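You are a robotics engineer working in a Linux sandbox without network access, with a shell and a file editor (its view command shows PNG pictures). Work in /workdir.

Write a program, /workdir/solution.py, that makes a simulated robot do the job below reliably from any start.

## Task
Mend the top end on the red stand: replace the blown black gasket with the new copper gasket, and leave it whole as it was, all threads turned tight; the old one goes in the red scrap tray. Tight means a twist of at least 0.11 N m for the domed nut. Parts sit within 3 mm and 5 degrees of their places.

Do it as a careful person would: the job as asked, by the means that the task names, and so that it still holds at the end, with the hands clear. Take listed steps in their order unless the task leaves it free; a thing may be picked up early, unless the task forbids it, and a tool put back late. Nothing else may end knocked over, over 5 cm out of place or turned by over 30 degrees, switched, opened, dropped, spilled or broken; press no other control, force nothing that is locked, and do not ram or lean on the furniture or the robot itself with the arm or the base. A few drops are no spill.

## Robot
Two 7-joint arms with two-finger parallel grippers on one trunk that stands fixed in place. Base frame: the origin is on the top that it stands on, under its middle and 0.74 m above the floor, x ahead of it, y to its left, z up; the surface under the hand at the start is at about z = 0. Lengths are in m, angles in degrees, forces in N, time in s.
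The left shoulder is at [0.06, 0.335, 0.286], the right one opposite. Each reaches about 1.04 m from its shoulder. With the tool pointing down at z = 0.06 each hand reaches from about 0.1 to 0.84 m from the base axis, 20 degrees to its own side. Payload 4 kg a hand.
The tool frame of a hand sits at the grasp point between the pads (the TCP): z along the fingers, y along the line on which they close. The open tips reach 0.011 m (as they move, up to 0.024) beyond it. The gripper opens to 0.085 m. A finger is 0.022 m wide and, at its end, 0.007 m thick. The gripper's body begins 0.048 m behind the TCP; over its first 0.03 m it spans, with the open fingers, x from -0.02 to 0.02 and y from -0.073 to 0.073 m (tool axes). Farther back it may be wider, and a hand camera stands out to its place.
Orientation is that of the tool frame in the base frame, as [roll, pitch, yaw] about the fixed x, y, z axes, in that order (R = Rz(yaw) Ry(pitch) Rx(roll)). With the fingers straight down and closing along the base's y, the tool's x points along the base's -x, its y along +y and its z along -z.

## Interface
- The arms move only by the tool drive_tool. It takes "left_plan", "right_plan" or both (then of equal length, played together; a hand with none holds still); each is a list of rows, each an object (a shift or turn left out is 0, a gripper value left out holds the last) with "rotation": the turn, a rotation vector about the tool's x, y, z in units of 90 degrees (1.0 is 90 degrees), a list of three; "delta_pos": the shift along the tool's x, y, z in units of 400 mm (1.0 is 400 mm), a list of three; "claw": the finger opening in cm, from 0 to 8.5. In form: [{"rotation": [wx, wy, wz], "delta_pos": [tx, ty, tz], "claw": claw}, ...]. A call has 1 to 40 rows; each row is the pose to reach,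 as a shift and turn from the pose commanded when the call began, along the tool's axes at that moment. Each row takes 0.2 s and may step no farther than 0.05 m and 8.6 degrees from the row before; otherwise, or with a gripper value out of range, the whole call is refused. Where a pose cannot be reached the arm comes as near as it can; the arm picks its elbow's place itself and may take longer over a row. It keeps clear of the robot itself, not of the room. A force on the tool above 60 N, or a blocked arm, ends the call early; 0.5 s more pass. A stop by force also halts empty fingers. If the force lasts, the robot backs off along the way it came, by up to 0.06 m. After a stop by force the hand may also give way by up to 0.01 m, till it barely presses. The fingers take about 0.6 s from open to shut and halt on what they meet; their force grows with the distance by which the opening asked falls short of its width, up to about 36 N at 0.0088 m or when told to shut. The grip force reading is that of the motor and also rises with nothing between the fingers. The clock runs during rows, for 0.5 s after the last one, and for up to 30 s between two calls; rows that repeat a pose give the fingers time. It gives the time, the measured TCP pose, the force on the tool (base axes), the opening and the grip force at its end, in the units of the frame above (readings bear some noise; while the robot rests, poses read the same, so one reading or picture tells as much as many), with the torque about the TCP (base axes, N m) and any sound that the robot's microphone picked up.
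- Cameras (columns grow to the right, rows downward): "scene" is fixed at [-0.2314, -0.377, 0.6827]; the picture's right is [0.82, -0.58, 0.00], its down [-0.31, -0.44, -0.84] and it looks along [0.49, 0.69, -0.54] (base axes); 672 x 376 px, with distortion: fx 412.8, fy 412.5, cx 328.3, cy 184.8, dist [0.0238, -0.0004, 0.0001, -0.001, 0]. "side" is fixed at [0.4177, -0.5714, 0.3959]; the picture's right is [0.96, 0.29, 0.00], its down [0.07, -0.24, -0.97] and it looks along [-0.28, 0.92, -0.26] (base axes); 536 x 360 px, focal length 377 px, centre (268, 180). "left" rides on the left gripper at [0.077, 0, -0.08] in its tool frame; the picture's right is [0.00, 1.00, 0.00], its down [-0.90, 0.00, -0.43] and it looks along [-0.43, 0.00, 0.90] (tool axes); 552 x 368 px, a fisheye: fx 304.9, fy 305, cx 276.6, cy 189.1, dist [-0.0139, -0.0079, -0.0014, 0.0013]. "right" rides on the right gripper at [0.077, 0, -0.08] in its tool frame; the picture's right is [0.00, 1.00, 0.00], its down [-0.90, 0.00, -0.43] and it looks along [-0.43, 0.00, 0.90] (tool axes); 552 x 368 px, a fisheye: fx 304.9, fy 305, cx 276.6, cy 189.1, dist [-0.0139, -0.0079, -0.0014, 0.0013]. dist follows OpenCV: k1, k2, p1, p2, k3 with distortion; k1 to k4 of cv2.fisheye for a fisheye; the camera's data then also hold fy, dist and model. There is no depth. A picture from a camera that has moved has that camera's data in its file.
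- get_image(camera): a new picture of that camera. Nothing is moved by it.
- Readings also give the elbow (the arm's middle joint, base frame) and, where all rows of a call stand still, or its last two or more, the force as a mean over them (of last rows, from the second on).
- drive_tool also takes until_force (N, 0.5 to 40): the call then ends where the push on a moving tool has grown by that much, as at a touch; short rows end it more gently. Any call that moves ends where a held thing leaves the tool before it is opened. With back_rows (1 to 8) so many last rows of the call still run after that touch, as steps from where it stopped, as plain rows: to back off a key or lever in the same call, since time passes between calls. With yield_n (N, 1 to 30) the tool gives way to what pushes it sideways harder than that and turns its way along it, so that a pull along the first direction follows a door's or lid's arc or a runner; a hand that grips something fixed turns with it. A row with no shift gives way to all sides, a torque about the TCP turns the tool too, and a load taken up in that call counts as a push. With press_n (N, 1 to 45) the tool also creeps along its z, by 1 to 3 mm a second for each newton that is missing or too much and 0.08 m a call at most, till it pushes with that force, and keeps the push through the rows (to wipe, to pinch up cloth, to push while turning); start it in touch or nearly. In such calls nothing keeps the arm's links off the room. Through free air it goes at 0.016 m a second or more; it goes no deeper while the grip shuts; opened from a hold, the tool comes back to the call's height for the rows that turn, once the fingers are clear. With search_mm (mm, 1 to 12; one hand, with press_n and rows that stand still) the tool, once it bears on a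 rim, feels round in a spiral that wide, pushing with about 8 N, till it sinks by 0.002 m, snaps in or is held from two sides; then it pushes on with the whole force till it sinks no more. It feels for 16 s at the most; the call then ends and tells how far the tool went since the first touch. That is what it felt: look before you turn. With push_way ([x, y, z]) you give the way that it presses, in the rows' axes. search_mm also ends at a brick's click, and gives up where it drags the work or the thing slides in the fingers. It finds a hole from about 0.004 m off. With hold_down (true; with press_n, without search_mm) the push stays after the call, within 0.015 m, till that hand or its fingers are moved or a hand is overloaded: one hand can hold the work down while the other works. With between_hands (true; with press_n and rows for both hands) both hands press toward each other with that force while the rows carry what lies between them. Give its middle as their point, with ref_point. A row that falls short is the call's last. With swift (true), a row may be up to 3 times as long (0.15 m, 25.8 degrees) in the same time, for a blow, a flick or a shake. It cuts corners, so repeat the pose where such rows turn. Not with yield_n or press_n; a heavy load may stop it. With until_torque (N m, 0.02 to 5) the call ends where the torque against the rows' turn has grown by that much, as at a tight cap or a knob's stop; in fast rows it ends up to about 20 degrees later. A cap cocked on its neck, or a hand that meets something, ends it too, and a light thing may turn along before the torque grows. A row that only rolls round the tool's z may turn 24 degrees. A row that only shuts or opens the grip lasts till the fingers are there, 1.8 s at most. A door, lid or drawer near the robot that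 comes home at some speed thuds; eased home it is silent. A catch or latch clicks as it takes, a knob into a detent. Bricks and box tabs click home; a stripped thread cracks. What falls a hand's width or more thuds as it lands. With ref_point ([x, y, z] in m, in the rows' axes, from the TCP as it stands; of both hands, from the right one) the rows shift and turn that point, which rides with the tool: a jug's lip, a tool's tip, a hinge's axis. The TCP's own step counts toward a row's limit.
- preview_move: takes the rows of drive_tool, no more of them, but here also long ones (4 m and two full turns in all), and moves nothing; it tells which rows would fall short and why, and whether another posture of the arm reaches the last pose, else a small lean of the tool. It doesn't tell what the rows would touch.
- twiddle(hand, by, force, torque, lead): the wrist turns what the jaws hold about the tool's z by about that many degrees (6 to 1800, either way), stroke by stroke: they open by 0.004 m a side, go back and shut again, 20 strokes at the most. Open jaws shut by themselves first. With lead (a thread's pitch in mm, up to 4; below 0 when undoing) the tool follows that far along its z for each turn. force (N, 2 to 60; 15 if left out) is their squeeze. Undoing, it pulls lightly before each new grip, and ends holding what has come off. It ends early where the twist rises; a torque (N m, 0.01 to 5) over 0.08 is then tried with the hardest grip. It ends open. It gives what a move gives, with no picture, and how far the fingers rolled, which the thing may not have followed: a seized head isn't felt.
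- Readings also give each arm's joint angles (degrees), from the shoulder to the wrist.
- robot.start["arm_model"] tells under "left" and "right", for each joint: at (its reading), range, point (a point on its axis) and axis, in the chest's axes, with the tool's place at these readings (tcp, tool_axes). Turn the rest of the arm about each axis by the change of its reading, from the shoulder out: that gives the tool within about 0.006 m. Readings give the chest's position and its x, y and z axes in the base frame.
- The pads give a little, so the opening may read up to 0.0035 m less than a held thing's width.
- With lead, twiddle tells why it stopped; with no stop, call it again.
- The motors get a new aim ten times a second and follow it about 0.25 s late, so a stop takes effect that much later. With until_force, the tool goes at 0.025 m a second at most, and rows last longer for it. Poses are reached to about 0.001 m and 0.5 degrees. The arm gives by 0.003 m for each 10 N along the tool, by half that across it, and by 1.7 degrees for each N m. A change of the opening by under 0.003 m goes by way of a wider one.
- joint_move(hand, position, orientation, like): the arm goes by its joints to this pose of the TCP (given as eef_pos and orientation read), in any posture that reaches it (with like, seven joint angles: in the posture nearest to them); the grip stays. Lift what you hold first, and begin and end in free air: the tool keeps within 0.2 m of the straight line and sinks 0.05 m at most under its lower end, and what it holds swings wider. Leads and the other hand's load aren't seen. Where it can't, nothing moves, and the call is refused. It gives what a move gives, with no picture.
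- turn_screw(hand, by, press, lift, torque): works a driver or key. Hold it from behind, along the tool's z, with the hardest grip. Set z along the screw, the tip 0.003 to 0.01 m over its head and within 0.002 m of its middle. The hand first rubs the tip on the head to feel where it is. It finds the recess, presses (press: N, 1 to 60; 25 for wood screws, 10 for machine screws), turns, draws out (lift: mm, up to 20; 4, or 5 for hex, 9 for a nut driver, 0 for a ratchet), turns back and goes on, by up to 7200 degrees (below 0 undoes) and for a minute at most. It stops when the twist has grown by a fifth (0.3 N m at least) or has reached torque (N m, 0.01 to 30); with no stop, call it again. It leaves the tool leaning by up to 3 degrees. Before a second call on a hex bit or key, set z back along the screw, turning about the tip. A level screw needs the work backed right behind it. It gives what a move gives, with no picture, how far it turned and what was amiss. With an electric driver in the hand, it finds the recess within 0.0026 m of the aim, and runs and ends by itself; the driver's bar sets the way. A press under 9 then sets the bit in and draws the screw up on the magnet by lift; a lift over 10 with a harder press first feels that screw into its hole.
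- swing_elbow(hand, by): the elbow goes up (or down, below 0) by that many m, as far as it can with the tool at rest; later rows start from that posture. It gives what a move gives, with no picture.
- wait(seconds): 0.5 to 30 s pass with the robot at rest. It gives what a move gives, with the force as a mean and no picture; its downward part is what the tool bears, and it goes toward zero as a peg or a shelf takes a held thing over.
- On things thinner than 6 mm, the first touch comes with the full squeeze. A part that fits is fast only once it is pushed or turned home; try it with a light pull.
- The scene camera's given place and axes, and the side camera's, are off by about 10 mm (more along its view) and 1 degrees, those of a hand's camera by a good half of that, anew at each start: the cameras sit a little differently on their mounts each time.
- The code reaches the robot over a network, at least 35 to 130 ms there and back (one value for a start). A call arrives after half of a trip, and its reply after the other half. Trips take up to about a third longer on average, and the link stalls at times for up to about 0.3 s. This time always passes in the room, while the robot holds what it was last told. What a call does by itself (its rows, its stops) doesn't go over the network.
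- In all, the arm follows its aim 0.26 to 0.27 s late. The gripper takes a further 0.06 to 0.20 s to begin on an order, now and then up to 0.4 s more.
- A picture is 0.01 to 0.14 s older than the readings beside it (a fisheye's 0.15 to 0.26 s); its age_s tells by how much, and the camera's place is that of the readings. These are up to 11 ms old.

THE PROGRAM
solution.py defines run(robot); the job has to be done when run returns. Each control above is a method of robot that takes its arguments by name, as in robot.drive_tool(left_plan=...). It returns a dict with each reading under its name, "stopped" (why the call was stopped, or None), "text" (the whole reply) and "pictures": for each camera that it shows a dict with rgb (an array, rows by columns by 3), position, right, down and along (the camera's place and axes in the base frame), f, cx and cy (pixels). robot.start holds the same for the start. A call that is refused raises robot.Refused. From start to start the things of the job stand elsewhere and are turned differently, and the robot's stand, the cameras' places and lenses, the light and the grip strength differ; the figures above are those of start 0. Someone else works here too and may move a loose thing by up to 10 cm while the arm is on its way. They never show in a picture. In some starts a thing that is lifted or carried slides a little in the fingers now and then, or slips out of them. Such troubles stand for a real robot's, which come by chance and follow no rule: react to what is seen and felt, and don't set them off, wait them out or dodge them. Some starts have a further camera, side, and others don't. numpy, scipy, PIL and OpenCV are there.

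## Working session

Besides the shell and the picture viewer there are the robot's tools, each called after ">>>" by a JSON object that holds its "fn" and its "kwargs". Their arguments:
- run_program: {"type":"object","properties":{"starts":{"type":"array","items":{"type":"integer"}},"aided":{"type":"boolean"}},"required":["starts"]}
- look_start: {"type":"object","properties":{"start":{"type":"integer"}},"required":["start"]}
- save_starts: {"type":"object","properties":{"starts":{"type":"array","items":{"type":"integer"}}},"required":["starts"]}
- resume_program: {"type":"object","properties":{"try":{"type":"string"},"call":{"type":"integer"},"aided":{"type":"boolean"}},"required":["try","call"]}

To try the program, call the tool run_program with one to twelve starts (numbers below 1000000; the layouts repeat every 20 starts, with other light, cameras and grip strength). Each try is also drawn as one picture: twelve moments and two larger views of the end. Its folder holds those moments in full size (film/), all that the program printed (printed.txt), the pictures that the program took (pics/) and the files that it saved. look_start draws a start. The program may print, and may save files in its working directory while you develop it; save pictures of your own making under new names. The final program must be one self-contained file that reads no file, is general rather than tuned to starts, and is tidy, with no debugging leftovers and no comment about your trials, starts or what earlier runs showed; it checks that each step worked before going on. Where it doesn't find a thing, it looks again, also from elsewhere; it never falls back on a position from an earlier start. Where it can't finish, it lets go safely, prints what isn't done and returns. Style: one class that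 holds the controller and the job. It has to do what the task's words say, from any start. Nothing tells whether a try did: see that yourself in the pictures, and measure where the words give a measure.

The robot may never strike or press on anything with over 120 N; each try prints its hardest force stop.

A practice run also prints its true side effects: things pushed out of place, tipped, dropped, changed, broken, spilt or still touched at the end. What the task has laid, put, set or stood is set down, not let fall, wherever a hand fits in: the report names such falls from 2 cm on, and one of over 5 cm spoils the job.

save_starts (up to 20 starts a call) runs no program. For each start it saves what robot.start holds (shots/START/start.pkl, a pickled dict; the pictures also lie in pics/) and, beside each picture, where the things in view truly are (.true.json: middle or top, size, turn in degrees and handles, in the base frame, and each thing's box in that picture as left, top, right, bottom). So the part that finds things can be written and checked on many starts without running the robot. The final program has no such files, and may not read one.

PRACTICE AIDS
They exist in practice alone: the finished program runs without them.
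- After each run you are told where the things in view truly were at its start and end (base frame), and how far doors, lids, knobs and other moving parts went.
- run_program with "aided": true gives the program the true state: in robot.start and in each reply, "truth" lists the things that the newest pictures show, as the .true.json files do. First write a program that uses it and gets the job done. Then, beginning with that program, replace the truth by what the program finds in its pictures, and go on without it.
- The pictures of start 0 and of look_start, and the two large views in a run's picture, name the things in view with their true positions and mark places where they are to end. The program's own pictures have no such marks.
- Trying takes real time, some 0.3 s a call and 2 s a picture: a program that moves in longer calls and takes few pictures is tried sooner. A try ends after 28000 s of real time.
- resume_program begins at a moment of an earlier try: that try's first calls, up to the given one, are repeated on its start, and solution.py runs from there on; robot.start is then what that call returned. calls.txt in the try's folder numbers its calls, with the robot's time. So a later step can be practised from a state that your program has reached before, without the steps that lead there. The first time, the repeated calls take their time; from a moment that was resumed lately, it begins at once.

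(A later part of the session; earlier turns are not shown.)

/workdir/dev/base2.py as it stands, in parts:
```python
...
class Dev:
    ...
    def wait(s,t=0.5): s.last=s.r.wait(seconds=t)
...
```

>>> {"fn": "run_program", "kwargs": {"starts": [126,127,129,131,133,136]}}

```text
start 126: the program ran to its end; ended at 745 s after 464 calls; force stops 0; side effects: head nut is still touched; picture: runs/044_start126/film.png
truly, at the start (base frame, m): new copper gasket middle [0.318, 0.024, 0.021], turned -97.0 degrees; finned cylinder head middle [0.184, 0.159, 0.129], turned -90.0 degrees; camshaft middle [0.185, 0.165, 0.151], turned -90.0 degrees; rocker carrier middle [0.185, 0.155, 0.162], turned -90.0 degrees; domed nut middle [0.161, 0.184, 0.182], turned -90.0 degrees; domed nut middle [0.209, 0.184, 0.182], turned -90.0 degrees; domed nut middle [0.161, 0.126, 0.182], turned -90.0 degrees; domed nut middle [0.209, 0.126, 0.182], turned -90.0 degrees; blown black gasket middle [0.185, 0.145, 0.097], turned -90.0 degrees; scrap tray top [0.172, -0.035, 0.004], turned -90.0 degrees; top end leaflet middle [0.496, 0.204, 0.133], turned -94.0 degrees; wooden gasket rest middle [0.32, 0.04, 0.01], turned -97.0 degrees; red scrap tray middle [0.172, -0.035, 0.012], turned -90.0 degrees; ramp plate middle [0.35, -0.2, 0.007], turned -90.0 degrees; steel parts pan middle [0.315, 0.33, 0.008], turned -90.0 degrees; black starter ratchet middle [0.25, -0.2, 0.005], turned -90.0 degrees
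truly, at the end (base frame, m): new copper gasket middle [0.318, 0.024, 0.021], turned -97.0 degrees; finned cylinder head middle [0.184, 0.159, 0.129], turned -90.0 degrees; camshaft middle [0.185, 0.165, 0.151], turned -90.0 degrees; rocker carrier middle [0.185, 0.155, 0.162], turned -90.0 degrees; domed nut middle [0.161, 0.184, 0.19], turned -129.0 degrees; domed nut middle [0.209, 0.184, 0.182], turned -90.0 degrees; domed nut middle [0.161, 0.126, 0.182], turned -90.0 degrees; domed nut middle [0.209, 0.126, 0.182], turned -90.0 degrees; blown black gasket middle [0.185, 0.145, 0.097], turned -90.0 degrees; scrap tray top [0.172, -0.035, 0.004], turned -90.0 degrees; steel parts pan middle [0.315, 0.33, 0.008], turned -90.0 degrees; wooden gasket rest middle [0.32, 0.04, 0.01], turned -97.0 degrees; red scrap tray middle [0.172, -0.035, 0.012], turned -90.0 degrees; top end leaflet middle [0.498, 0.205, 0.133], turned -93.0 degrees; beige shorts middle [0.037, 0.661, 0.028], its own corners (two of the hem, then the upper outer ends) [[-0.037, 0.653, 0.001], [0.053, 0.754, 0.002], [0.003, 0.711, 0.023], [0.137, 0.7, 0.001]], the middle of its top edge [0.099, 0.715, 0.017], 20% lying open; long steel sleeve middle [0.175, -0.205, 0.02], turned -90.0 degrees
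nut 2 is not where it should be: looking for it.
The nut has slipped out of the fingers.
parked
nut 2 is not where it should be: looking for it.
started

start 127: the program ran to its end; ended at 709 s after 420 calls; force stops 0; side effects: head nut is still touched; picture: runs/044_start127/film.png
truly, at the start (base frame, m): new copper gasket middle [0.412, 0.085, 0.021], turned -90.0 degrees; finned cylinder head middle [0.284, 0.209, 0.129], turned -90.0 degrees; camshaft middle [0.285, 0.215, 0.151], turned -90.0 degrees; rocker carrier middle [0.285, 0.205, 0.162], turned -90.0 degrees; domed nut middle [0.261, 0.234, 0.182], turned -90.0 degrees; domed nut middle [0.309, 0.234, 0.182], turned -90.0 degrees; domed nut middle [0.261, 0.176, 0.182], turned -90.0 degrees; domed nut middle [0.309, 0.176, 0.182], turned -90.0 degrees; blown black gasket middle [0.285, 0.195, 0.097], turned -90.0 degrees; scrap tray top [0.272, 0.015, 0.004], turned -90.0 degrees; top end leaflet middle [0.585, 0.192, 0.133], turned -91.0 degrees; wooden gasket rest middle [0.412, 0.1, 0.01], turned -90.0 degrees
truly, at the end (base frame, m): new copper gasket middle [0.412, 0.085, 0.021], turned -90.0 degrees; finned cylinder head middle [0.284, 0.209, 0.129], turned -90.0 degrees; camshaft middle [0.285, 0.215, 0.151], turned -90.0 degrees; rocker carrier middle [0.285, 0.205, 0.162], turned -90.0 degrees; domed nut middle [0.261, 0.234, 0.182], turned -90.0 degrees; domed nut middle [0.309, 0.234, 0.19], turned -125.0 degrees; domed nut middle [0.261, 0.176, 0.182], turned -90.0 degrees; domed nut middle [0.309, 0.176, 0.182], turned -90.0 degrees; blown black gasket middle [0.285, 0.195, 0.097], turned -90.0 degrees; scrap tray top [0.272, 0.015, 0.004],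 turned -90.0 degrees; wooden gasket rest middle [0.412, 0.1, 0.01], turned -90.0 degrees; steel parts pan middle [0.415, 0.38, 0.008], turned -90.0 degrees; top end leaflet middle [0.585, 0.192, 0.133], turned -91.0 degrees; red scrap tray middle [0.272, 0.015, 0.012], turned -90.0 degrees; beige shorts middle [0.137, 0.711, 0.028], its own corners (two of the hem, then the upper outer ends) [[0.063, 0.703, 0.001], [0.153, 0.804, 0.002], [0.103, 0.761, 0.023], [0.237, 0.75, 0.001]], the middle of its top edge [0.199, 0.765, 0.017], 20% lying open; long steel sleeve middle [0.275, -0.155, 0.02], turned -90.0 degrees
nut 3 is not where it should be: looking for it.
parked
nut 3 is not where it should be: looking for it.
started

start 129: the program ran to its end; ended at 415 s after 229 calls; force stops 0; side effects: head nut is still touched; picture: runs/044_start129/film.png
truly, at the start (base frame, m): new copper gasket middle [0.429, 0.062, 0.021], turned -99.0 degrees; finned cylinder head middle [0.284, 0.108, 0.129], turned -90.0 degrees; camshaft middle [0.285, 0.115, 0.151], turned -90.0 degrees; rocker carrier middle [0.285, 0.105, 0.162], turned -90.0 degrees; domed nut middle [0.261, 0.134, 0.182], turned -90.0 degrees; domed nut middle [0.309, 0.134, 0.182], turned -90.0 degrees; domed nut middle [0.261, 0.076, 0.182], turned -90.0 degrees; domed nut middle [0.309, 0.076, 0.182], turned -90.0 degrees; blown black gasket middle [0.285, 0.095, 0.097], turned -90.0 degrees; scrap tray top [0.272, -0.085, 0.004], turned -90.0 degrees; top end leaflet middle [0.618, 0.146, 0.133], turned -90.0 degrees; wooden gasket rest middle [0.431, 0.078, 0.01], turned -99.0 degrees; red scrap tray middle [0.272, -0.085, 0.012], turned -90.0 degrees; ramp plate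 middle [0.45, -0.25, 0.007], turned -90.0 degrees; black starter ratchet middle [0.35, -0.25, 0.005], turned -90.0 degrees; long steel sleeve middle [0.275, -0.255, 0.02], turned -90.0 degrees
truly, at the end (base frame, m): new copper gasket middle [0.429, 0.062, 0.021], turned -99.0 degrees; finned cylinder head middle [0.284, 0.108, 0.129], turned -90.0 degrees; camshaft middle [0.285, 0.115, 0.151], turned -90.0 degrees; rocker carrier middle [0.285, 0.105, 0.162], turned -90.0 degrees; domed nut middle [0.261, 0.134, 0.19], turned 123.0 degrees; domed nut middle [0.309, 0.134, 0.182], turned -90.0 degrees; domed nut middle [0.261, 0.076, 0.182], turned -90.0 degrees; domed nut middle [0.309, 0.076, 0.182], turned -90.0 degrees; blown black gasket middle [0.285, 0.095, 0.097], turned -90.0 degrees; scrap tray top [0.272, -0.085, 0.004], turned -90.0 degrees; wooden gasket rest middle [0.431, 0.078, 0.01], turned -99.0 degrees; steel parts pan middle [0.416, 0.28, 0.008], turned -90.0 degrees; red scrap tray middle [0.272, -0.085, 0.012], turned -90.0 degrees; top end leaflet middle [0.618, 0.146, 0.133], turned -90.0 degrees; beige shorts middle [0.138, 0.611, 0.028], its own corners (two of the hem, then the upper outer ends) [[0.063, 0.603, 0.001], [0.153, 0.704, 0.002], [0.103, 0.661, 0.023], [0.237, 0.65, 0.001]], the middle of its top edge [0.199, 0.665, 0.017], 20% lying open; long steel sleeve middle [0.275, -0.255, 0.02], turned -90.0 degrees
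nut 2 is not where it should be: looking for it.
parked
nut 2 is not where it should be: looking for it.
started

start 131: the program ran to its end; ended at 536 s after 307 calls; force stops 0; side effects: head nut is still touched; picture: runs/044_start131/film.png
truly, at the start (base frame, m): new copper gasket middle [0.415, -0.05, 0.021], turned -100.0 degrees; finned cylinder head middle [0.284, 0.159, 0.129], turned -90.0 degrees; camshaft middle [0.285, 0.165, 0.151], turned -90.0 degrees; rocker carrier middle [0.285, 0.155, 0.162], turned -90.0 degrees; domed nut middle [0.261, 0.184, 0.182], turned -90.0 degrees; domed nut middle [0.309, 0.184, 0.182], turned -90.0 degrees; domed nut middle [0.261, 0.126, 0.182], turned -90.0 degrees; domed nut middle [0.309, 0.126, 0.182], turned -90.0 degrees; blown black gasket middle [0.285, 0.145, 0.097], turned -90.0 degrees; scrap tray top [0.272, -0.035, 0.004], turned -90.0 degrees; steel parts pan middle [0.415, 0.33, 0.008], turned -90.0 degrees; top end leaflet middle [0.587, 0.115, 0.133], turned -90.0 degrees; wooden gasket rest middle [0.418, -0.035, 0.01], turned -100.0 degrees; folded grey shorts middle [0.442, 0.662, 0.024], turned 1.0 degrees; ramp plate middle [0.45, -0.2, 0.007], turned -90.0 degrees; black starter ratchet middle [0.35, -0.2, 0.005], turned -90.0 degrees
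truly, at the end (base frame, m): new copper gasket middle [0.415, -0.05, 0.021], turned -100.0 degrees; finned cylinder head middle [0.284, 0.159, 0.129], turned -90.0 degrees; camshaft middle [0.285, 0.165, 0.151], turned -90.0 degrees; rocker carrier middle [0.285, 0.155, 0.162], turned -90.0 degrees; domed nut middle [0.261, 0.184, 0.182], turned -90.0 degrees; domed nut middle [0.309, 0.184, 0.182], turned -90.0 degrees; domed nut middle [0.261, 0.126, 0.182], turned -90.0 degrees; domed nut middle [0.309, 0.126, 0.19], turned -29.0 degrees; blown black gasket middle [0.285, 0.145, 0.097], turned -90.0 degrees; scrap tray top [0.272, -0.035, 0.004], turned -90.0 degrees; red scrap tray middle [0.272, -0.035, 0.012], turned -90.0 degrees; wooden gasket rest middle [0.418, -0.035, 0.01], turned -100.0 degrees; top end leaflet middle [0.587, 0.115, 0.133], turned -90.0 degrees; steel parts pan middle [0.415, 0.33, 0.008], turned -90.0 degrees; long steel sleeve middle [0.275, -0.205, 0.02], turned -90.0 degrees; black starter ratchet middle [0.35, -0.2, 0.005], turned -90.0 degrees
nut 1 is not where it should be: looking for it.
The nut has slipped out of the fingers.
parked
nut 1 is not where it should be: looking for it.
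The nut has slipped out of the fingers.
started

start 133: the program ran to its end; ended at 234 s after 118 calls; force stops 0; side effects: none; picture: runs/044_start133/film.png
truly, at the start (base frame, m): new copper gasket middle [0.405, -0.081, 0.021], turned -99.0 degrees; finned cylinder head middle [0.284, 0.108, 0.129], turned -90.0 degrees; camshaft middle [0.285, 0.115, 0.151], turned -90.0 degrees; rocker carrier middle [0.285, 0.105, 0.162], turned -90.0 degrees; domed nut middle [0.261, 0.134, 0.182], turned -90.0 degrees; domed nut middle [0.309, 0.134, 0.182], turned -90.0 degrees; domed nut middle [0.261, 0.076, 0.182], turned -90.0 degrees; domed nut middle [0.309, 0.076, 0.182], turned -90.0 degrees; blown black gasket middle [0.285, 0.095, 0.097], turned -90.0 degrees; scrap tray top [0.272, -0.085, 0.004], turned -90.0 degrees; steel parts pan middle [0.415, 0.28, 0.008], turned -90.0 degrees; top end leaflet middle [0.603, 0.129, 0.133], turned -86.0 degrees; wooden gasket rest middle [0.408, -0.066, 0.01], turned -99.0 degrees; red scrap tray middle [0.272, -0.085, 0.012], turned -90.0 degrees; long steel sleeve middle [0.275, -0.255, 0.02], turned -90.0 degrees; black starter ratchet middle [0.35, -0.25, 0.005], turned -90.0 degrees
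truly, at the end (base frame, m): new copper gasket middle [0.405, -0.081, 0.021], turned -99.0 degrees; finned cylinder head middle [0.284, 0.108, 0.129], turned -90.0 degrees; camshaft middle [0.285, 0.115, 0.151], turned -90.0 degrees; rocker carrier middle [0.285, 0.105, 0.162], turned -90.0 degrees; domed nut middle [0.261, 0.134, 0.182], turned -90.0 degrees; domed nut middle [0.309, 0.134, 0.182], turned -90.0 degrees; domed nut middle [-0.052, 0.218, 0.009], turned -173.0 degrees; domed nut middle [0.309, 0.076, 0.182], turned -90.0 degrees; blown black gasket middle [0.285, 0.095, 0.097], turned -90.0 degrees; scrap tray top [0.272, -0.085, 0.004], turned -90.0 degrees; red scrap tray middle [0.272, -0.085, 0.012], turned -90.0 degrees; wooden gasket rest middle [0.408, -0.066, 0.01], turned -99.0 degrees; steel parts pan middle [0.415, 0.28, 0.008], turned -90.0 degrees; top end leaflet middle [0.603, 0.129, 0.133], turned -86.0 degrees; long steel sleeve middle [0.275, -0.255, 0.02], turned -90.0 degrees; black starter ratchet middle [0.35, -0.25, 0.005], turned -90.0 degrees
nut 4 is not where it should be: looking for it.
RuntimeError('nut 4 cannot be found')

start 136: the program ran to its end; ended at 410 s after 218 calls; force stops 0; side effects: head nut is still touched; picture: runs/044_start136/film.png
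truly, at the start (base frame, m): new copper gasket middle [0.346, 0.028, 0.021], turned -92.0 degrees; finned cylinder head middle [0.234, 0.209, 0.129], turned -90.0 degrees; camshaft middle [0.235, 0.215, 0.151], turned -90.0 degrees; rocker carrier middle [0.235, 0.205, 0.162], turned -90.0 degrees; domed nut middle [0.211, 0.234, 0.182], turned -90.0 degrees; domed nut middle [0.259, 0.234, 0.182], turned -90.0 degrees; domed nut middle [0.211, 0.176, 0.182], turned -90.0 degrees; domed nut middle [0.259, 0.176, 0.182], turned -90.0 degrees; blown black gasket middle [0.235, 0.195, 0.097], turned -90.0 degrees; scrap tray top [0.222, 0.015, 0.004], turned -90.0 degrees; top end leaflet middle [0.529, 0.251, 0.133], turned -90.0 degrees; wooden gasket rest middle [0.347, 0.043, 0.01], turned -92.0 degrees; steel parts pan middle [0.365, 0.38, 0.008], turned -90.0 degrees; folded grey shorts middle [0.392, 0.712, 0.024], turned 1.0 degrees; ramp plate middle [0.4, -0.15, 0.007], turned -90.0 degrees; folded grey shorts middle [0.406, 0.705, 0.008], turned -1.0 degrees
truly, at the end (base frame, m): new copper gasket middle [0.346, 0.028, 0.021], turned -92.0 degrees; finned cylinder head middle [0.234, 0.209, 0.129], turned -90.0 degrees; camshaft middle [0.235, 0.215, 0.151], turned -90.0 degrees; rocker carrier middle [0.235, 0.205, 0.162], turned -90.0 degrees; domed nut middle [0.211, 0.234, 0.182], turned -90.0 degrees; domed nut middle [0.259, 0.234, 0.182], turned -90.0 degrees; domed nut middle [0.211, 0.176, 0.19], turned 45.0 degrees; domed nut middle [0.259, 0.176, 0.182], turned -90.0 degrees; blown black gasket middle [0.235, 0.195, 0.097], turned -90.0 degrees; scrap tray top [0.222, 0.015, 0.004], turned -90.0 degrees; red scrap tray middle [0.222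, 0.015, 0.012], turned -90.0 degrees; wooden gasket rest middle [0.347, 0.043, 0.01], turned -92.0 degrees; steel parts pan middle [0.365, 0.38, 0.008], turned -90.0 degrees; top end leaflet middle [0.529, 0.251, 0.133], turned -90.0 degrees; long steel sleeve middle [0.225, -0.155, 0.02], turned -90.0 degrees; black starter ratchet middle [0.3, -0.15, 0.005], turned -90.0 degrees
nut 4 is not where it should be: looking for it.
parked
nut 4 is not where it should be: looking for it.
started
```

```bash
cd /workdir; cp dev/job.py solution.py; for d in runs/044*; do echo $d; grep -E "= weight|= pinch_nut|DROP|RAISED" $d/log.txt | cut -c1-110; done
```

```text
runs/044_start126
DROP 6 24 [251.9,98.3,241.4] engine [185.7,154.7,0.0]
  = pinch_nut([305.0,229.3,0.0]) -> False 
  = weight() -> -0.700 
  = pinch_nut([311.8,224.8,0.0]) -> True 
  = weight() -> 0.300 
  = pinch_nut([386.0,-59.7,0.0]) -> True 
  = weight() -> -0.500 
  = pinch_nut([454.4,-82.2,0.0]) -> True 
DROP 12 43 [352.0,-7.7,239.2] engine [185.7,154.7,0.0]
  = weight() -> 0.700 
  = pinch_nut([488.7,-78.9,0.0]) -> False 
  = weight() -> 0.600 
  = pinch_nut([490.5,-79.5,0.0]) -> False 
  = weight() -> -0.800 
  = pinch_nut([491.6,-78.3,0.0]) -> True 
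  = weight() -> -0.200 
  = pinch_nut([381.3,-78.1,0.0]) -> True 
runs/044_start127
DROP 18 44 [349.9,213.7,240.1] engine [283.6,205.6,0.0]
  = weight() -> 0.100 
  = pinch_nut([407.0,197.8,0.0]) -> True 
  = weight() -> 0.900 
  = pinch_nut([395.4,193.0,0.0]) -> False 
  = weight() -> -0.600 
  = pinch_nut([395.9,195.9,0.0]) -> True 
  = weight() -> 0.300 
  = pinch_nut([398.1,192.5,0.0]) -> True 
DROP 20 28 [314.9,229.8,239.6] engine [283.6,205.6,0.0]
  = weight() -> -0.500 
  = pinch_nut([476.8,226.5,0.0]) -> True 
  = weight() -> 0.900 
  = pinch_nut([414.1,179.4,0.0]) -> False 
  = weight() -> -0.800 
  = pinch_nut([413.7,181.4,0.0]) -> True 
  = weight() -> -0.500 
  = pinch_nut([397.7,189.7,0.0]) -> True 
runs/044_start129
DROP 17 33 [280.1,201.3,238.8] engine [284.9,105.3,0.0]
  = weight() -> 0.800 
  = pinch_nut([277.5,196.1,0.0]) -> False 
  = weight() -> -0.800 
  = pinch_nut([276.8,195.7,0.0]) -> True 
DROP 20 27 [261.9,139.3,239.9] engine [284.9,105.3,0.0]
  = weight() -> -0.600 
  = pinch_nut([335.7,324.4,0.0]) -> True 
runs/044_start131
DROP 17 31 [368.5,68.1,239.9] engine [284.9,155.2,0.0]
  = weight() -> 0.400 
  = pinch_nut([363.9,71.9,0.0]) -> True 
  = weight() -> 1.100 
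  = pinch_nut([129.5,85.8,0.0]) -> False 
  = weight() -> -0.500 
  = pinch_nut([129.6,86.5,0.0]) -> True 
DROP 10 28 [365.6,70.8,240.1] engine [284.9,155.2,0.0]
  = weight() -> 1.200 
  = pinch_nut([370.5,64.6,0.0]) -> False 
  = weight() -> 0.100 
  = pinch_nut([370.3,64.5,0.0]) -> True 
  = weight() -> 0.800 
  = pinch_nut([380.8,59.0,0.0]) -> False 
  = weight() -> -0.200 
  = pinch_nut([380.8,58.3,0.0]) -> True 
runs/044_start133
DROP 10 32 [225.6,56.3,239.9] engine [285.3,104.3,0.0]
  = recover_nut RAISED RuntimeError('nut 4 cannot be found')
  = park_nut RAISED RuntimeError('nut 4 cannot be found')
runs/044_start136
DROP 22 41 [146.0,110.2,240.1] engine [235.5,205.4,0.0]
  = weight() -> -0.400 
  = pinch_nut([160.6,127.6,0.0]) -> True 
  = weight() -> -0.500 
  = pinch_nut([321.1,126.2,0.0]) -> True 
  = weight() -> 0.100 
  = pinch_nut([357.3,121.8,0.0]) -> True 
DROP 7 22 [423.0,-14.7,240.0] engine [235.5,205.4,0.0]
  = weight() -> 0.500 
  = pinch_nut([423.9,-12.1,0.0]) -> True 
```

```bash
cd /workdir; cat > solution.py <<'E'
def run(robot):
    for k in range(8):
        r = robot.wait(seconds=(3, 3, 3, 3, 3, 1, 1, 1)[k])
        print({a: b for a, b in r.items() if a not in ('text', 'pictures', 'truth') and 'left' not in a and ('force' in a or 'mean' in a or k == 0)})
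    print(r['text'][:1500])
E
```

```text
(no output)
```

>>> {"fn": "resume_program", "kwargs": {"try": "041_start122", "call": 95}}

```text
start 122: the program ran to its end; ended at 220 s after 8 calls; force stops 0; side effects: none; picture: runs/045_start122/film.png
truly, at the start (base frame, m): new copper gasket middle [0.308, 0.114, 0.021], turned -104.0 degrees; finned cylinder head middle [0.184, 0.209, 0.129], turned -90.0 degrees; camshaft middle [0.185, 0.215, 0.151], turned -90.0 degrees; rocker carrier middle [0.185, 0.205, 0.162], turned -90.0 degrees; domed nut middle [0.161, 0.234, 0.182], turned -90.0 degrees; domed nut middle [0.209, 0.234, 0.182], turned -90.0 degrees; domed nut middle [0.161, 0.176, 0.182], turned -90.0 degrees; domed nut middle [0.209, 0.176, 0.182], turned -90.0 degrees; blown black gasket middle [0.185, 0.195, 0.097], turned -90.0 degrees; scrap tray top [0.172, 0.015, 0.004], turned -90.0 degrees; top end leaflet middle [0.502, 0.215, 0.133], turned -95.0 degrees; wooden gasket rest middle [0.312, 0.129, 0.01], turned -104.0 degrees; red scrap tray middle [0.172, 0.015, 0.012], turned -90.0 degrees; steel parts pan middle [0.315, 0.38, 0.008], turned -90.0 degrees; ramp plate middle [0.35, -0.15, 0.007], turned -90.0 degrees; black starter ratchet middle [0.25, -0.15, 0.005], turned -90.0 degrees
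truly, at the end (base frame, m): new copper gasket middle [0.308, 0.114, 0.021], turned -104.0 degrees; finned cylinder head middle [0.184, 0.209, 0.129], turned -90.0 degrees; camshaft middle [0.185, 0.215, 0.151], turned -90.0 degrees; rocker carrier middle [0.185, 0.205, 0.162], turned -90.0 degrees; domed nut middle [0.161, 0.234, 0.182], turned -90.0 degrees; domed nut middle [0.209, 0.234, 0.182], turned -90.0 degrees; domed nut middle [0.22, 0.076, 0.013], turned -155.0 degrees; domed nut middle [0.209, 0.176, 0.182], turned -90.0 degrees; blown black gasket middle [0.185, 0.195, 0.097], turned -90.0 degrees; scrap tray top [0.172, 0.015, 0.004], turned -90.0 degrees; red scrap tray middle [0.172, 0.015, 0.012], turned -90.0 degrees; wooden gasket rest middle [0.312, 0.129, 0.01], turned -104.0 degrees; long steel sleeve middle [0.175, -0.155, 0.02], turned -90.0 degrees; black starter ratchet middle [0.25, -0.15, 0.005], turned -90.0 degrees; top end leaflet middle [0.502, 0.215, 0.133], turned -95.0 degrees; ramp plate middle [0.35, -0.15, 0.007], turned -90.0 degrees
{'stopped': None, 't': 200.2, 'right_eef_pos': [0.2162, 0.0841, 0.2395], 'right_orientation': [-179.9, 0.0, -1.9], 'right_contact_force': [1.2, -0.8, -0.4], 'right_mean force': [-0.06, 0.15, 0.01], 'right_moment': [-0.01, 0.03, 0.01], 'right_opening': 0.0, 'right_grasp_force': 17.7, 'right_joint angles': [49.7, 24.4, -28.2, 91.6, 12.2, 67.0, -82.4], 'right_elbow': [0.1783, -0.2041, 0.6703], 'chest position': [-0.0001, -0.0, 0.2858], 'chest axes': [[1.0, 0.0, 0.0], [0.0, 1.0, 0.0], [0.0, 0.0, 1.0]]}
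{'right_contact_force': [-0.8, 0.0, -0.5], 'right_mean force': [0.09, -0.05, 0.04], 'right_grasp_force': 17.5}
{'right_contact_force': [0.4, -0.5, 0.0], 'right_mean force': [0.08, -0.15, -0.13], 'right_grasp_force': 17.5}
{'right_contact_force': [0.2, 0.3, 0.1], 'right_mean force': [0.03, 0.02, 0.07], 'right_grasp_force': 18.3}
{'right_contact_force': [0.0, 0.4, 0.2], 'right_mean force': [-0.08, -0.06, 0.01], 'right_grasp_force': 17.8}
{'right_contact_force': [0.0, -0.5, -0.2], 'right_mean force': [-0.06, 0.02, -0.22], 'right_grasp_force': 17.0}
{'right_contact_force': [0.8, -0.3, -0.4], 'right_mean force': [-0.04, -0.06, 0.03], 'right_grasp_force': 17.2}
{'right_contact_force': [0.3, -0.3, -0.2], 'right_mean force': [0.06, -0.09, -0.05], 'right_grasp_force': 17.7}
t: 219.5
left_eef_pos: [0.0888, 0.6652, 0.4237]
left_orientation: [-178.7, -4.5, -133.9]
left_contact_force: [0.0, 0.0, 0.3]
left_mean force: [0.03, 0.11, -0.22]
left_moment: [0.05, 0.01, 0.03]
left_opening: 0.085
left_grasp_force: 0.0
left_joint angles: [39.4, -10.7, 113.0, 80.0, 11.0, 100.1, -151.1]
left_elbow: [0.0126, 0.3861, 0.7021]
right_eef_pos: [0.2162, 0.0841, 0.2395]
right_orientation: [-179.9, 0.0, -1.9]
right_contact_force: [0.3, -0.3, -0.2]
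right_mean force: [0.06, -0.09, -0.05]
right_moment: [-0.02, 0.02, 0.01]
right_opening: 0.0
right_grasp_force: 17.7
right_joint angles: [49.7, 24.4, -28.2, 91.6, 12.2, 67.0, -82.4]
right_elbow: [0.1783, -0.2041, 0.6703]
chest position: [-0.0001, -0.0, 0.2858]
chest axes: [[1.0, 0.0, 0.0], [0.0, 1.0, 0.0], [0.0, 0.0, 1.0]]
```

```bash
cd /workdir; cp dev/job.py solution.py
```

```text
(no output)
```

```bash
cd /workdir; grep -n "def weight" -A14 dev/job.py; wc -l dev/job.py; diff dev/job.py solution.py | head
```

```text
227:    def weight(self):
228-        self.reading = self.robot.wait(seconds=3)
229-        return -self.reading['right_contact_force'][2]
230-
231-    def adopt_measured_pose(self):
232-        self.aim = self.place, axes = self.tool()
233-        wound = self.reading['right_joint angles'][6] + bearing(self.place - RIGHT_BASE)
234-        self.heading = wound + wrap(bearing(axes[:, 1]) + 90 - wound)
235-        self.lean = round(np.degrees(np.arcsin(axes[2, 0])) / 3) * 3
236-
237-    def here(self):
238-        return self.place, self.heading, self.lean
239-
240-    def deviation(self):
241-        """The shift and turn from where the hand should be to where it is."""
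1442 dev/job.py
```

```bash
cd /workdir; sed -i "s/return -self.reading\['right_contact_force'\]\[2\]/return -self.reading['right_mean force'][2]/" dev/job.py; sed -n 1,330p dev/job.py
```

```text
"""Changes the head gasket of the top end on the red stand, with the right hand and its camera.

The four domed nuts come off and are stood on the bench. The head is lifted by its valve springs,
with camshaft and rocker carrier riding on it. The gaskets are changed by their tabs, and all goes
back in reverse. Parts are found by drawing their outlines onto the edges in the pictures.

A pose is (place, axes). The hand is told by place, heading (where its camera points, in degrees
and not wrapped, so that it also tells the wrist's winding) and lean (back from the camera's side).
"""
import itertools
import re

import cv2
import numpy as np
from scipy import ndimage
from scipy.optimize import least_squares
from scipy.spatial.transform import Rotation


def turn(axis, degrees):
    return Rotation.from_euler(axis, degrees, degrees=True).as_matrix()


def wrap(angle, period=360):
    return (angle + period / 2) % period - period / 2


def bearing(vector):
    return np.degrees(np.arctan2(vector[1], vector[0]))


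def up(z):
    return np.array([0.0, 0.0, z])


def level(place, z=0.0):
    return np.array([place[0], place[1], z])


def apart(one, other):
    """Distance as seen from above."""
    return np.linalg.norm((one - other)[..., :2], axis=-1)


def kept_off(place, base, least):
    """The place, pushed straight away from the base if it is nearer than that."""
    return level(base + (place - base) * max(least / apart(place, base), 1), place[2])


def placed(pose, points):
    """Where points that are given in a part's own axes lie when the part has this pose."""
    return pose[0] + points @ pose[1].T


def raised(pose, z):
    return pose[0] + up(z), pose[1]


def tilt(pose):
    return np.degrees(np.arccos(min(pose[1][2, 2], 1.0)))


def tool_axes(heading, lean=0.0):
    return turn('z', heading) @ np.diag([1.0, -1.0, -1.0]) @ turn('y', lean)


def pinching(place, heading, lean):
    """The hand's pose that has its fingertips over the place and its TCP at the place's height."""
    return place - PINCH * level(tool_axes(heading, lean)[:, 2]), heading, lean


def tip_reach(opening):
    """How far the fingertips stand out beyond the TCP."""
    return np.sqrt(0.058 ** 2 - (max(opening - 0.012, 0) / 2) ** 2) - 0.0339


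def creases(image, faint):
    """The edges in a picture, as doubled angles whose length nears 1 where the step is well over `faint`."""
    doubled = ((np.gradient(image, axis=1) + 1j * np.gradient(image, axis=0)) ** 2).sum(2)
    field = doubled / (np.abs(doubled) + faint ** 2)
    return np.dstack([field.real, field.imag]).astype(np.float32)


def draw_nut(axes, sight):
    """A nut with these axes as seen along the z of `sight`, 0.5 mm a pixel and lit from above."""
    across = np.arange(-28, 29, dtype=np.float32) / 2
    u, v, w = np.meshgrid(across, across, np.arange(-13, 13, 0.2, dtype=np.float32), sparse=True)
    x, y, z = (a * u + b * v + c * w for a, b, c in np.float32(axes.T @ sight))
    radius, flats = np.hypot(x, y), np.maximum(np.abs(x), 0.5 * np.abs(x) + 0.866 * np.abs(y))
    solid = (z < -7.5) & (radius < 8.5) | (z < 2.2) & (flats < 7) | (np.hypot(radius, z - 3.2) < 5.8)
    solid &= (z > -9) & ((radius > 3.6) | (z > 1))
    depth = cv2.GaussianBlur(np.where(solid.any(2), 0.2 * solid.argmax(2), 16), (0, 0), 0.6)
    normals = np.dstack([*np.gradient(depth, 0.5)[::-1], -np.ones_like(depth)])
    light = np.maximum(normals @ sight[2] / np.linalg.norm(normals, axis=2), 0) * solid.any(2)
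    return cv2.GaussianBlur(light, (0, 0), 1)[..., None]


# Outlines are rows of (point, tangent) in mm, about the middle of the four studs,
# with the gasket's tab toward -y and z up from the part's foot.

def edge(x0, y0, x1, y1, z):
    length = np.hypot(x1 - x0, y1 - y0)
    count = max(int(length / 1.5), 2)
    u = (np.arange(count) + 0.5) / count
    return np.c_[x0 + (x1 - x0) * u, y0 + (y1 - y0) * u,
                 np.tile([z, (x1 - x0) / length, (y1 - y0) / length, 0], (count, 1))]


def arc(x, y, radius, z, first=0, last=360):
    count = max(int(np.radians(last - first) * radius / 1.2), 3)
    a = np.radians(first + (last - first) * (np.arange(count) + 0.5) / count)
    return np.c_[x + radius * np.cos(a), y + radius * np.sin(a), np.full(count, z),
                 -np.sin(a), np.cos(a), np.zeros(count)]


def mirrored(*lines):
    return np.vstack(lines + tuple(line * [-1, 1, 1, 1, -1, 1] for line in lines))


def plate(x, y0, y1, r, z, gap=0):
    """A rectangle with round corners, left open for `gap` to each side of the middle of its low end."""
    return mirrored(edge(gap, y0, x - r, y0, z), arc(x - r, y0 + r, r, z, 270, 360),
                    edge(x, y0 + r, x, y1 - r, z), arc(x - r, y1 - r, r, z, 0, 90), edge(x - r, y1, 0, y1, z))


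def part(name, lines, solids, swatch=((0, 0, 0),), tint=lambda red, blue, light: True):
    """A part's edges, the boxes that it fills, and where it shows which colour."""
    rows = np.vstack(lines)
    return {'name': name, 'points': rows[:, :3] / 1000, 'tangents': rows[:, 3:],
            'solids': np.reshape(solids, (-1, 2, 3)) / 1000, 'swatch': np.array(swatch) / 1000, 'tint': tint}


STAND_BOLTS = [(x, y, 8) for x in (-48, 48) for y in (-56, 64)]
STUDS = [(24, -29), (-24, 29), (24, 29), (-24, -29)]
STUD_PLACES = np.array([(x, y, 0) for x, y in STUDS]) / 1000
TAB_LINES = mirrored(edge(11, -69, 11, -42, 2), edge(0, -72.6, 8, -72.6, 2))
GASKET_LINES = [plate(36, -40, 52, 9, 2, gap=12), TAB_LINES, plate(22.5, 38, 46.6, 1, 2), arc(0, 0, 19.9, 2),
                *(arc(x, y, 4.8, 2) for x, y in STUDS)]
GASKET_SOLIDS = [[(-36, -40, 0), (36, 52, 1)], [(-11, -73, 0), (11, -40, 1)]]
GASKET_SWATCH = [(0, 31, 2), (30, -16, 2), (29, 0, 2), (-32, -36, 2),
                 *((side * x, y, 2) for x, y in ((30, 14), (12, -31), (31, 43), (13, 28)) for side in (-1, 1))]
GASKET_RIM = np.array([(x, 49.2, 0) for x in range(-20, 21, 5)]) / 1000
DARK = 0.95    # between black gasket and bare metal, as a share of the picture's middle brightness
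CASTING_LINES = np.vstack([plate(45.9, -50, 57, 14, 36.5), mirrored(edge(0, 47, 22.7, 47, 40), edge(22.7, 39, 22.7, 47, 40))])
CARRIER_LINES = np.vstack([
    plate(11.7, -7, 7, 1, 86.5),
    mirrored(edge(0, 38, 26, 38, 76), edge(0, -38, 26, -38, 76), edge(32.8, 15, 32.8, 31, 76),
             edge(32.8, -31, 32.8, -15, 76), arc(33, 0, 13.7, 76, 95, 150), arc(33, 0, 13.7, 76, 210, 265))])
HEAD_LINES = np.vstack([CASTING_LINES, CARRIER_LINES])
HOLE_LINES = np.vstack([arc(x, y, 5, 76) for x, y in STUDS])
HEAD_SOLIDS = np.array([[(-44, -48, 0), (44, 55, 33)], [(-31, -37, 33), (31, 37, 75)], [(-11, -6.5, 75), (11, 6.5, 86)],
                        [(-28, -4, 75), (28, 4, 82)], [(-19, 39, 33), (19, 45, 73)]])
CYLINDER_SOLIDS = [[(-45, -49, 12), (45, 56, 94)], *([(x - 4.5, y - 4.5, 99), (x + 4.5, y + 4.5, 185)] for x, y in STUDS)]
ENGINE_BULK = np.array([[(-50, -54, 12), (50, 61, 195)]]) / 1000

ENGINE = part('top end', [HEAD_LINES + [0, 0, 97, 0, 0, 0], TAB_LINES + [0, 0, 96, 0, 0, 0], plate(58, -66, 74, 1, 8),
                          *(arc(x, y, 7, z) for x, y, z in STAND_BOLTS)],
              [*HEAD_SOLIDS + [0, 0, 97], *CYLINDER_SOLIDS, *([(x - 9, y - 9, 174), (x + 9, y + 9, 191)] for x, y in STUDS)])
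HEAD = part('head', [HEAD_LINES, HOLE_LINES], HEAD_SOLIDS)
CASTING = part('casting', [CASTING_LINES, mirrored(edge(0, -40, 27, -40, 40), edge(0, 52, 27, 52, 40))], HEAD_SOLIDS)
CARRIER = part('rocker carrier', [CARRIER_LINES, HOLE_LINES], HEAD_SOLIDS[1:4])
OLD_GASKET = part('old gasket', GASKET_LINES, GASKET_SOLIDS, GASKET_SWATCH,
                  lambda red, blue, light: np.mean((blue > 0.82) & (red < 1.3) & (light < DARK)) > 0.45)
NEW_GASKET = part('new gasket', GASKET_LINES + [arc(0, 0, 23, 2)], GASKET_SOLIDS, GASKET_SWATCH,
                  lambda red, blue, light: np.mean((blue < 0.82) & (red > 1.05)) > 0.1)    # most of it may glare
TRAY = part('scrap tray', [plate(62.3, -84.6, 84.6, 9, 23)], [],
            [(x, y, 4) for x in (-50, 50) for y in (-60, 0, 60)], lambda red, blue, light: np.median(red) > 1.8)
# The bare seat has much of a gasket's outline, and only the old gasket differs from it in brightness for sure.
SEATED_AGREEMENT = {HEAD['name']: 0.55, OLD_GASKET['name']: 0.42, NEW_GASKET['name']: 0.72}

# Heights over the bench, and the sizes that the fingers meet (m).
GASKET_SEAT, HEAD_SEAT, NUT_SEAT, THREAD_START, STUD_TOP, TRAY_FLOOR = 0.096, 0.097, 0.173, 0.181, 0.185, 0.004
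TRAVEL_HEIGHT, RISE_HEIGHT, HIGH_REACH, WRIST_RANGE = 0.24, 0.15, 0.675, 152
PITCH = 0.00125
PINCH = 0.0175    # how far beyond the TCP the pads meet a small thing
NUT_WIDTH, NUT_GRIP, NUT_OPEN = 0.014, 0.0275, 0.023
NUT_POSTURES = [turn('z', yaw) for yaw in range(0, 60, 15)] + [turn('z', yaw) @ turn('y', 98) for yaw in range(0, 360, 15)]
HEAD_WIDTH, HEAD_GRIP, HEAD_OPEN = 0.065, np.array([0, 0.002, 0.0595]), 0.078
CARRIER_GRIP = np.array([-0.023, 0, 0.085])    # by the sides of its plate, at the end away from the camera
TAB_WIDTH, TAB_GRIP, TAB_OPEN = 0.0215, np.array([0, -0.065, 0.001]), 0.036
TRAY_RIM = np.array([0.061, 0.084])
TORQUE_AIM, TORQUE_ENOUGH = 0.2, 0.135    # N m
NUT_WEIGHT_LIMIT = 0.55    # N; with more than this the fingers have caught something else as well
ATTEMPTS = 5

# The robot's own footprint; the hand as discs (ahead, aside, height, radius) about its fingertips;
# and what a load and the fingers round it need of the bench, as discs (ahead, aside, radius).
RIGHT_BASE, LEFT_BASE, HOME = np.array([0.06, -0.33, 0]), np.array([0.06, 0.33, 0]), np.array([0.36, -0.03, 0.42])
HAND_ROOM = [*((0, 0, height, 0.05) for height in (0.1, 0.17, 0.24, 0.31)), *((0, y, 0.065, 0.024) for y in (-0.05, 0.05)),
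             *((0.08, y, 0.1, 0.025) for y in (-0.033, 0, 0.033))]
NUT_ROOM = {'discs': [(0, 0, 0.016), (0, -0.015, 0.014), (0, 0.015, 0.014)], 'height': NUT_GRIP, 'radius': 0.016, 'ease': 0.2}
HEAD_ROOM = {'discs': [(x, y, 0.023) for x in (-0.03, 0, 0.033) for y in (-0.024, 0, 0.024)],
             'height': HEAD_GRIP[2], 'radius': 0.062, 'ease': 0}
ALL_ROUND, ANY_YAW = np.arange(-180, 180, 15), np.arange(-180, 180, 7.5)
CELL = 0.003


class TopEndRepair:
    def __init__(self, robot):
        self.robot = robot
        self.reading = robot.start
        self.adopt_measured_pose()
        self.mount = np.zeros(6)    # how far the hand camera sits off its given place and axes
        self.poses = {}             # where each part was last known to be
        self.held = None            # the part in the hand, with its pose in the tool's frame
        self.engine = self.gasket_seat = self.bench = None
        self.overviews = []         # pictures of the bench as it was at first
        self.taken = {}             # places on the bench that are in use, as (middle, radius)
        self.nuts = []              # each with its 'stud' and, while it is off, the 'place' where it was last known to be

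    # ---------------------------------------------------------------- moving

    def tool(self):
        return (np.array(self.reading['right_eef_pos']),
                Rotation.from_euler('xyz', self.reading['right_orientation'], degrees=True).as_matrix())

    def fingertips(self):
        place, axes = self.tool()
        return place + PINCH * axes[:, 2]

    def opening(self):
        return self.reading['right_opening']

    def holds(self, width):
        return abs(self.opening() - width) < 0.003

    def weight(self):
        self.reading = self.robot.wait(seconds=3)
        return -self.reading['right_mean force'][2]

    def adopt_measured_pose(self):
        self.aim = self.place, axes = self.tool()
        wound = self.reading['right_joint angles'][6] + bearing(self.place - RIGHT_BASE)
        self.heading = wound + wrap(bearing(axes[:, 1]) + 90 - wound)
        self.lean = round(np.degrees(np.arcsin(axes[2, 0])) / 3) * 3

    def here(self):
        return self.place, self.heading, self.lean

    def deviation(self):
        """The shift and turn from where the hand should be to where it is."""
        place, axes = self.tool()
        return place - self.place, Rotation.from_matrix(axes @ tool_axes(self.heading, self.lean).T).as_rotvec()

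    @staticmethod
    def line(start, end, step=0.045, opening=None):
        """Waypoints (place, heading, lean, opening) from start to end, easing into the last."""
        length = np.linalg.norm(end[0] - start[0])
        most = 23.5 if start[2] == end[2] == 0 and length < min(0.004, 3e-5 * abs(end[1] - start[1])) else 8.3
        count = int(np.ceil(max(length / step, np.hypot(end[1] - start[1], end[2] - start[2]) / most, 1e-6)))
        shares = [i / count for i in range(1, count)]
        shares += [1 - rest / length for rest in (0.012, 0.004, 0.001) if rest < 0.6 * length / count] + [1]
        return [(*(a + (b - a) * share for a, b in zip(start, end)), opening) for share in shares]

    def rows(self, way):
        rows, turning = [], np.zeros(3)
        for place, heading, lean, opening in way:
            short = Rotation.from_matrix(self.aim[1].T @ tool_axes(heading, lean)).as_rotvec(degrees=True)
            long = short * (1 - 360 / max(np.linalg.norm(short), 1e-9))
            turning = min(short, long, key=lambda other: np.linalg.norm(other - turning))
            rows.append({'delta_pos': (self.aim[1].T @ (place - self.aim[0]) / 0.4).tolist(),
                         'rotation': (turning / 90).tolist()})
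            if opening is not None:
                rows[-1]['claw'] = 100 * opening
        return rows

    def drive(self, way, **options):
        """Plays the waypoints. False if a touch, a twist, a lost load or the arm's reach ended them early."""
        for first in range(0, len(way), 40):
            start, rows = self.place, way[first:first + 40]
            self.reading = self.robot.drive_tool(right_plan=self.rows(rows), **options)
            self.place, self.heading, self.lean, _ = rows[-1]
            self.aim = self.place, tool_axes(self.heading, self.lean)
            stopped, (shift, twist) = self.reading['stopped'], self.deviation()
            short = np.linalg.norm(shift) > 0.008 or np.linalg.norm(twist) > 0.1
            if stopped and 'until_force' in options and 'measured' not in stopped:
                along = (self.place - start) / np.linalg.norm(self.place - start)
                self.place = start + along * ((self.tool()[0] - start) @ along)
                self.aim = self.place, self.aim[1]
            elif stopped or short or 'press_n' in options:
                self.adopt_measured_pose()
            if stopped and 'left the tool' in stopped:
                print(f'The {self.held[0]["name"] if self.held else "nut"} has slipped out of the fingers.')
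            elif stopped and not options:
                raise RuntimeError(stopped)
            if stopped or short:
                return False
        return True

    def move(self, place, heading=None, lean=None, step=0.045, **options):
        end = place, self.heading if heading is None else heading, self.lean if lean is None else lean
        return self.drive(self.line(self.here(), end, step), **options)

    def feel(self, place, force):
        """Moves gently toward the place. True if something stopped the hand on the way."""
        return not self.move(place, step=0.004, until_force=force)

    def grip(self, opening):
        self.drive([(*self.here(), opening)] * 2)

    def settle(self):
        """Trims the aim in free air until the hand reads where it was told to be."""
        for _ in range(2):
            shift, twist = self.deviation()
            if np.abs(shift).max() < 0.0006 and np.linalg.norm(twist) < 0.007:
                return
            self.aim = self.aim[0] + 0.7 * shift, Rotation.from_rotvec(0.7 * twist).as_matrix() @ self.aim[1]
            self.drive([(*self.here(), None)])

    def reach(self, way):
        """How many of the waypoints the arm can reach, one after the other."""
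        short = self.robot.preview_move(right_plan=self.rows(way)).get('right hand would fall short')
        return int(re.search(r'\d+', short).group()) - 1 if short else len(way)

    def way_up(self, pose, height):
        """Corners from the pose up to the height. On the way a hand far out draws in, and one leaning for a nut rights itself."""
        place, heading, lean = pose
        upright = lean if self.held or 0 <= lean <= 20 else 0
        stretch = max(apart(place, RIGHT_BASE) / HIGH_REACH, 1)
        top = level(RIGHT_BASE + (place - RIGHT_BASE) / stretch, max(place[2], height))
        if upright == lean and stretch == 1:
            return [pose, (top, heading, lean)]
        return [pose, (level(place, max(place[2], RISE_HEIGHT)), heading, lean),
                (kept_off(top, LEFT_BASE, 0.16 if stretch > 1 else 0), heading, upright)]

    def route(self, place, heading, lean, detour=False):
        """The corners of a way to the pose: straight up, across above everything, and straight down.

        Close to either shoulder the hand makes a detour to do its turning farther out. None if there is no way."""
        there = place, heading, lean
```

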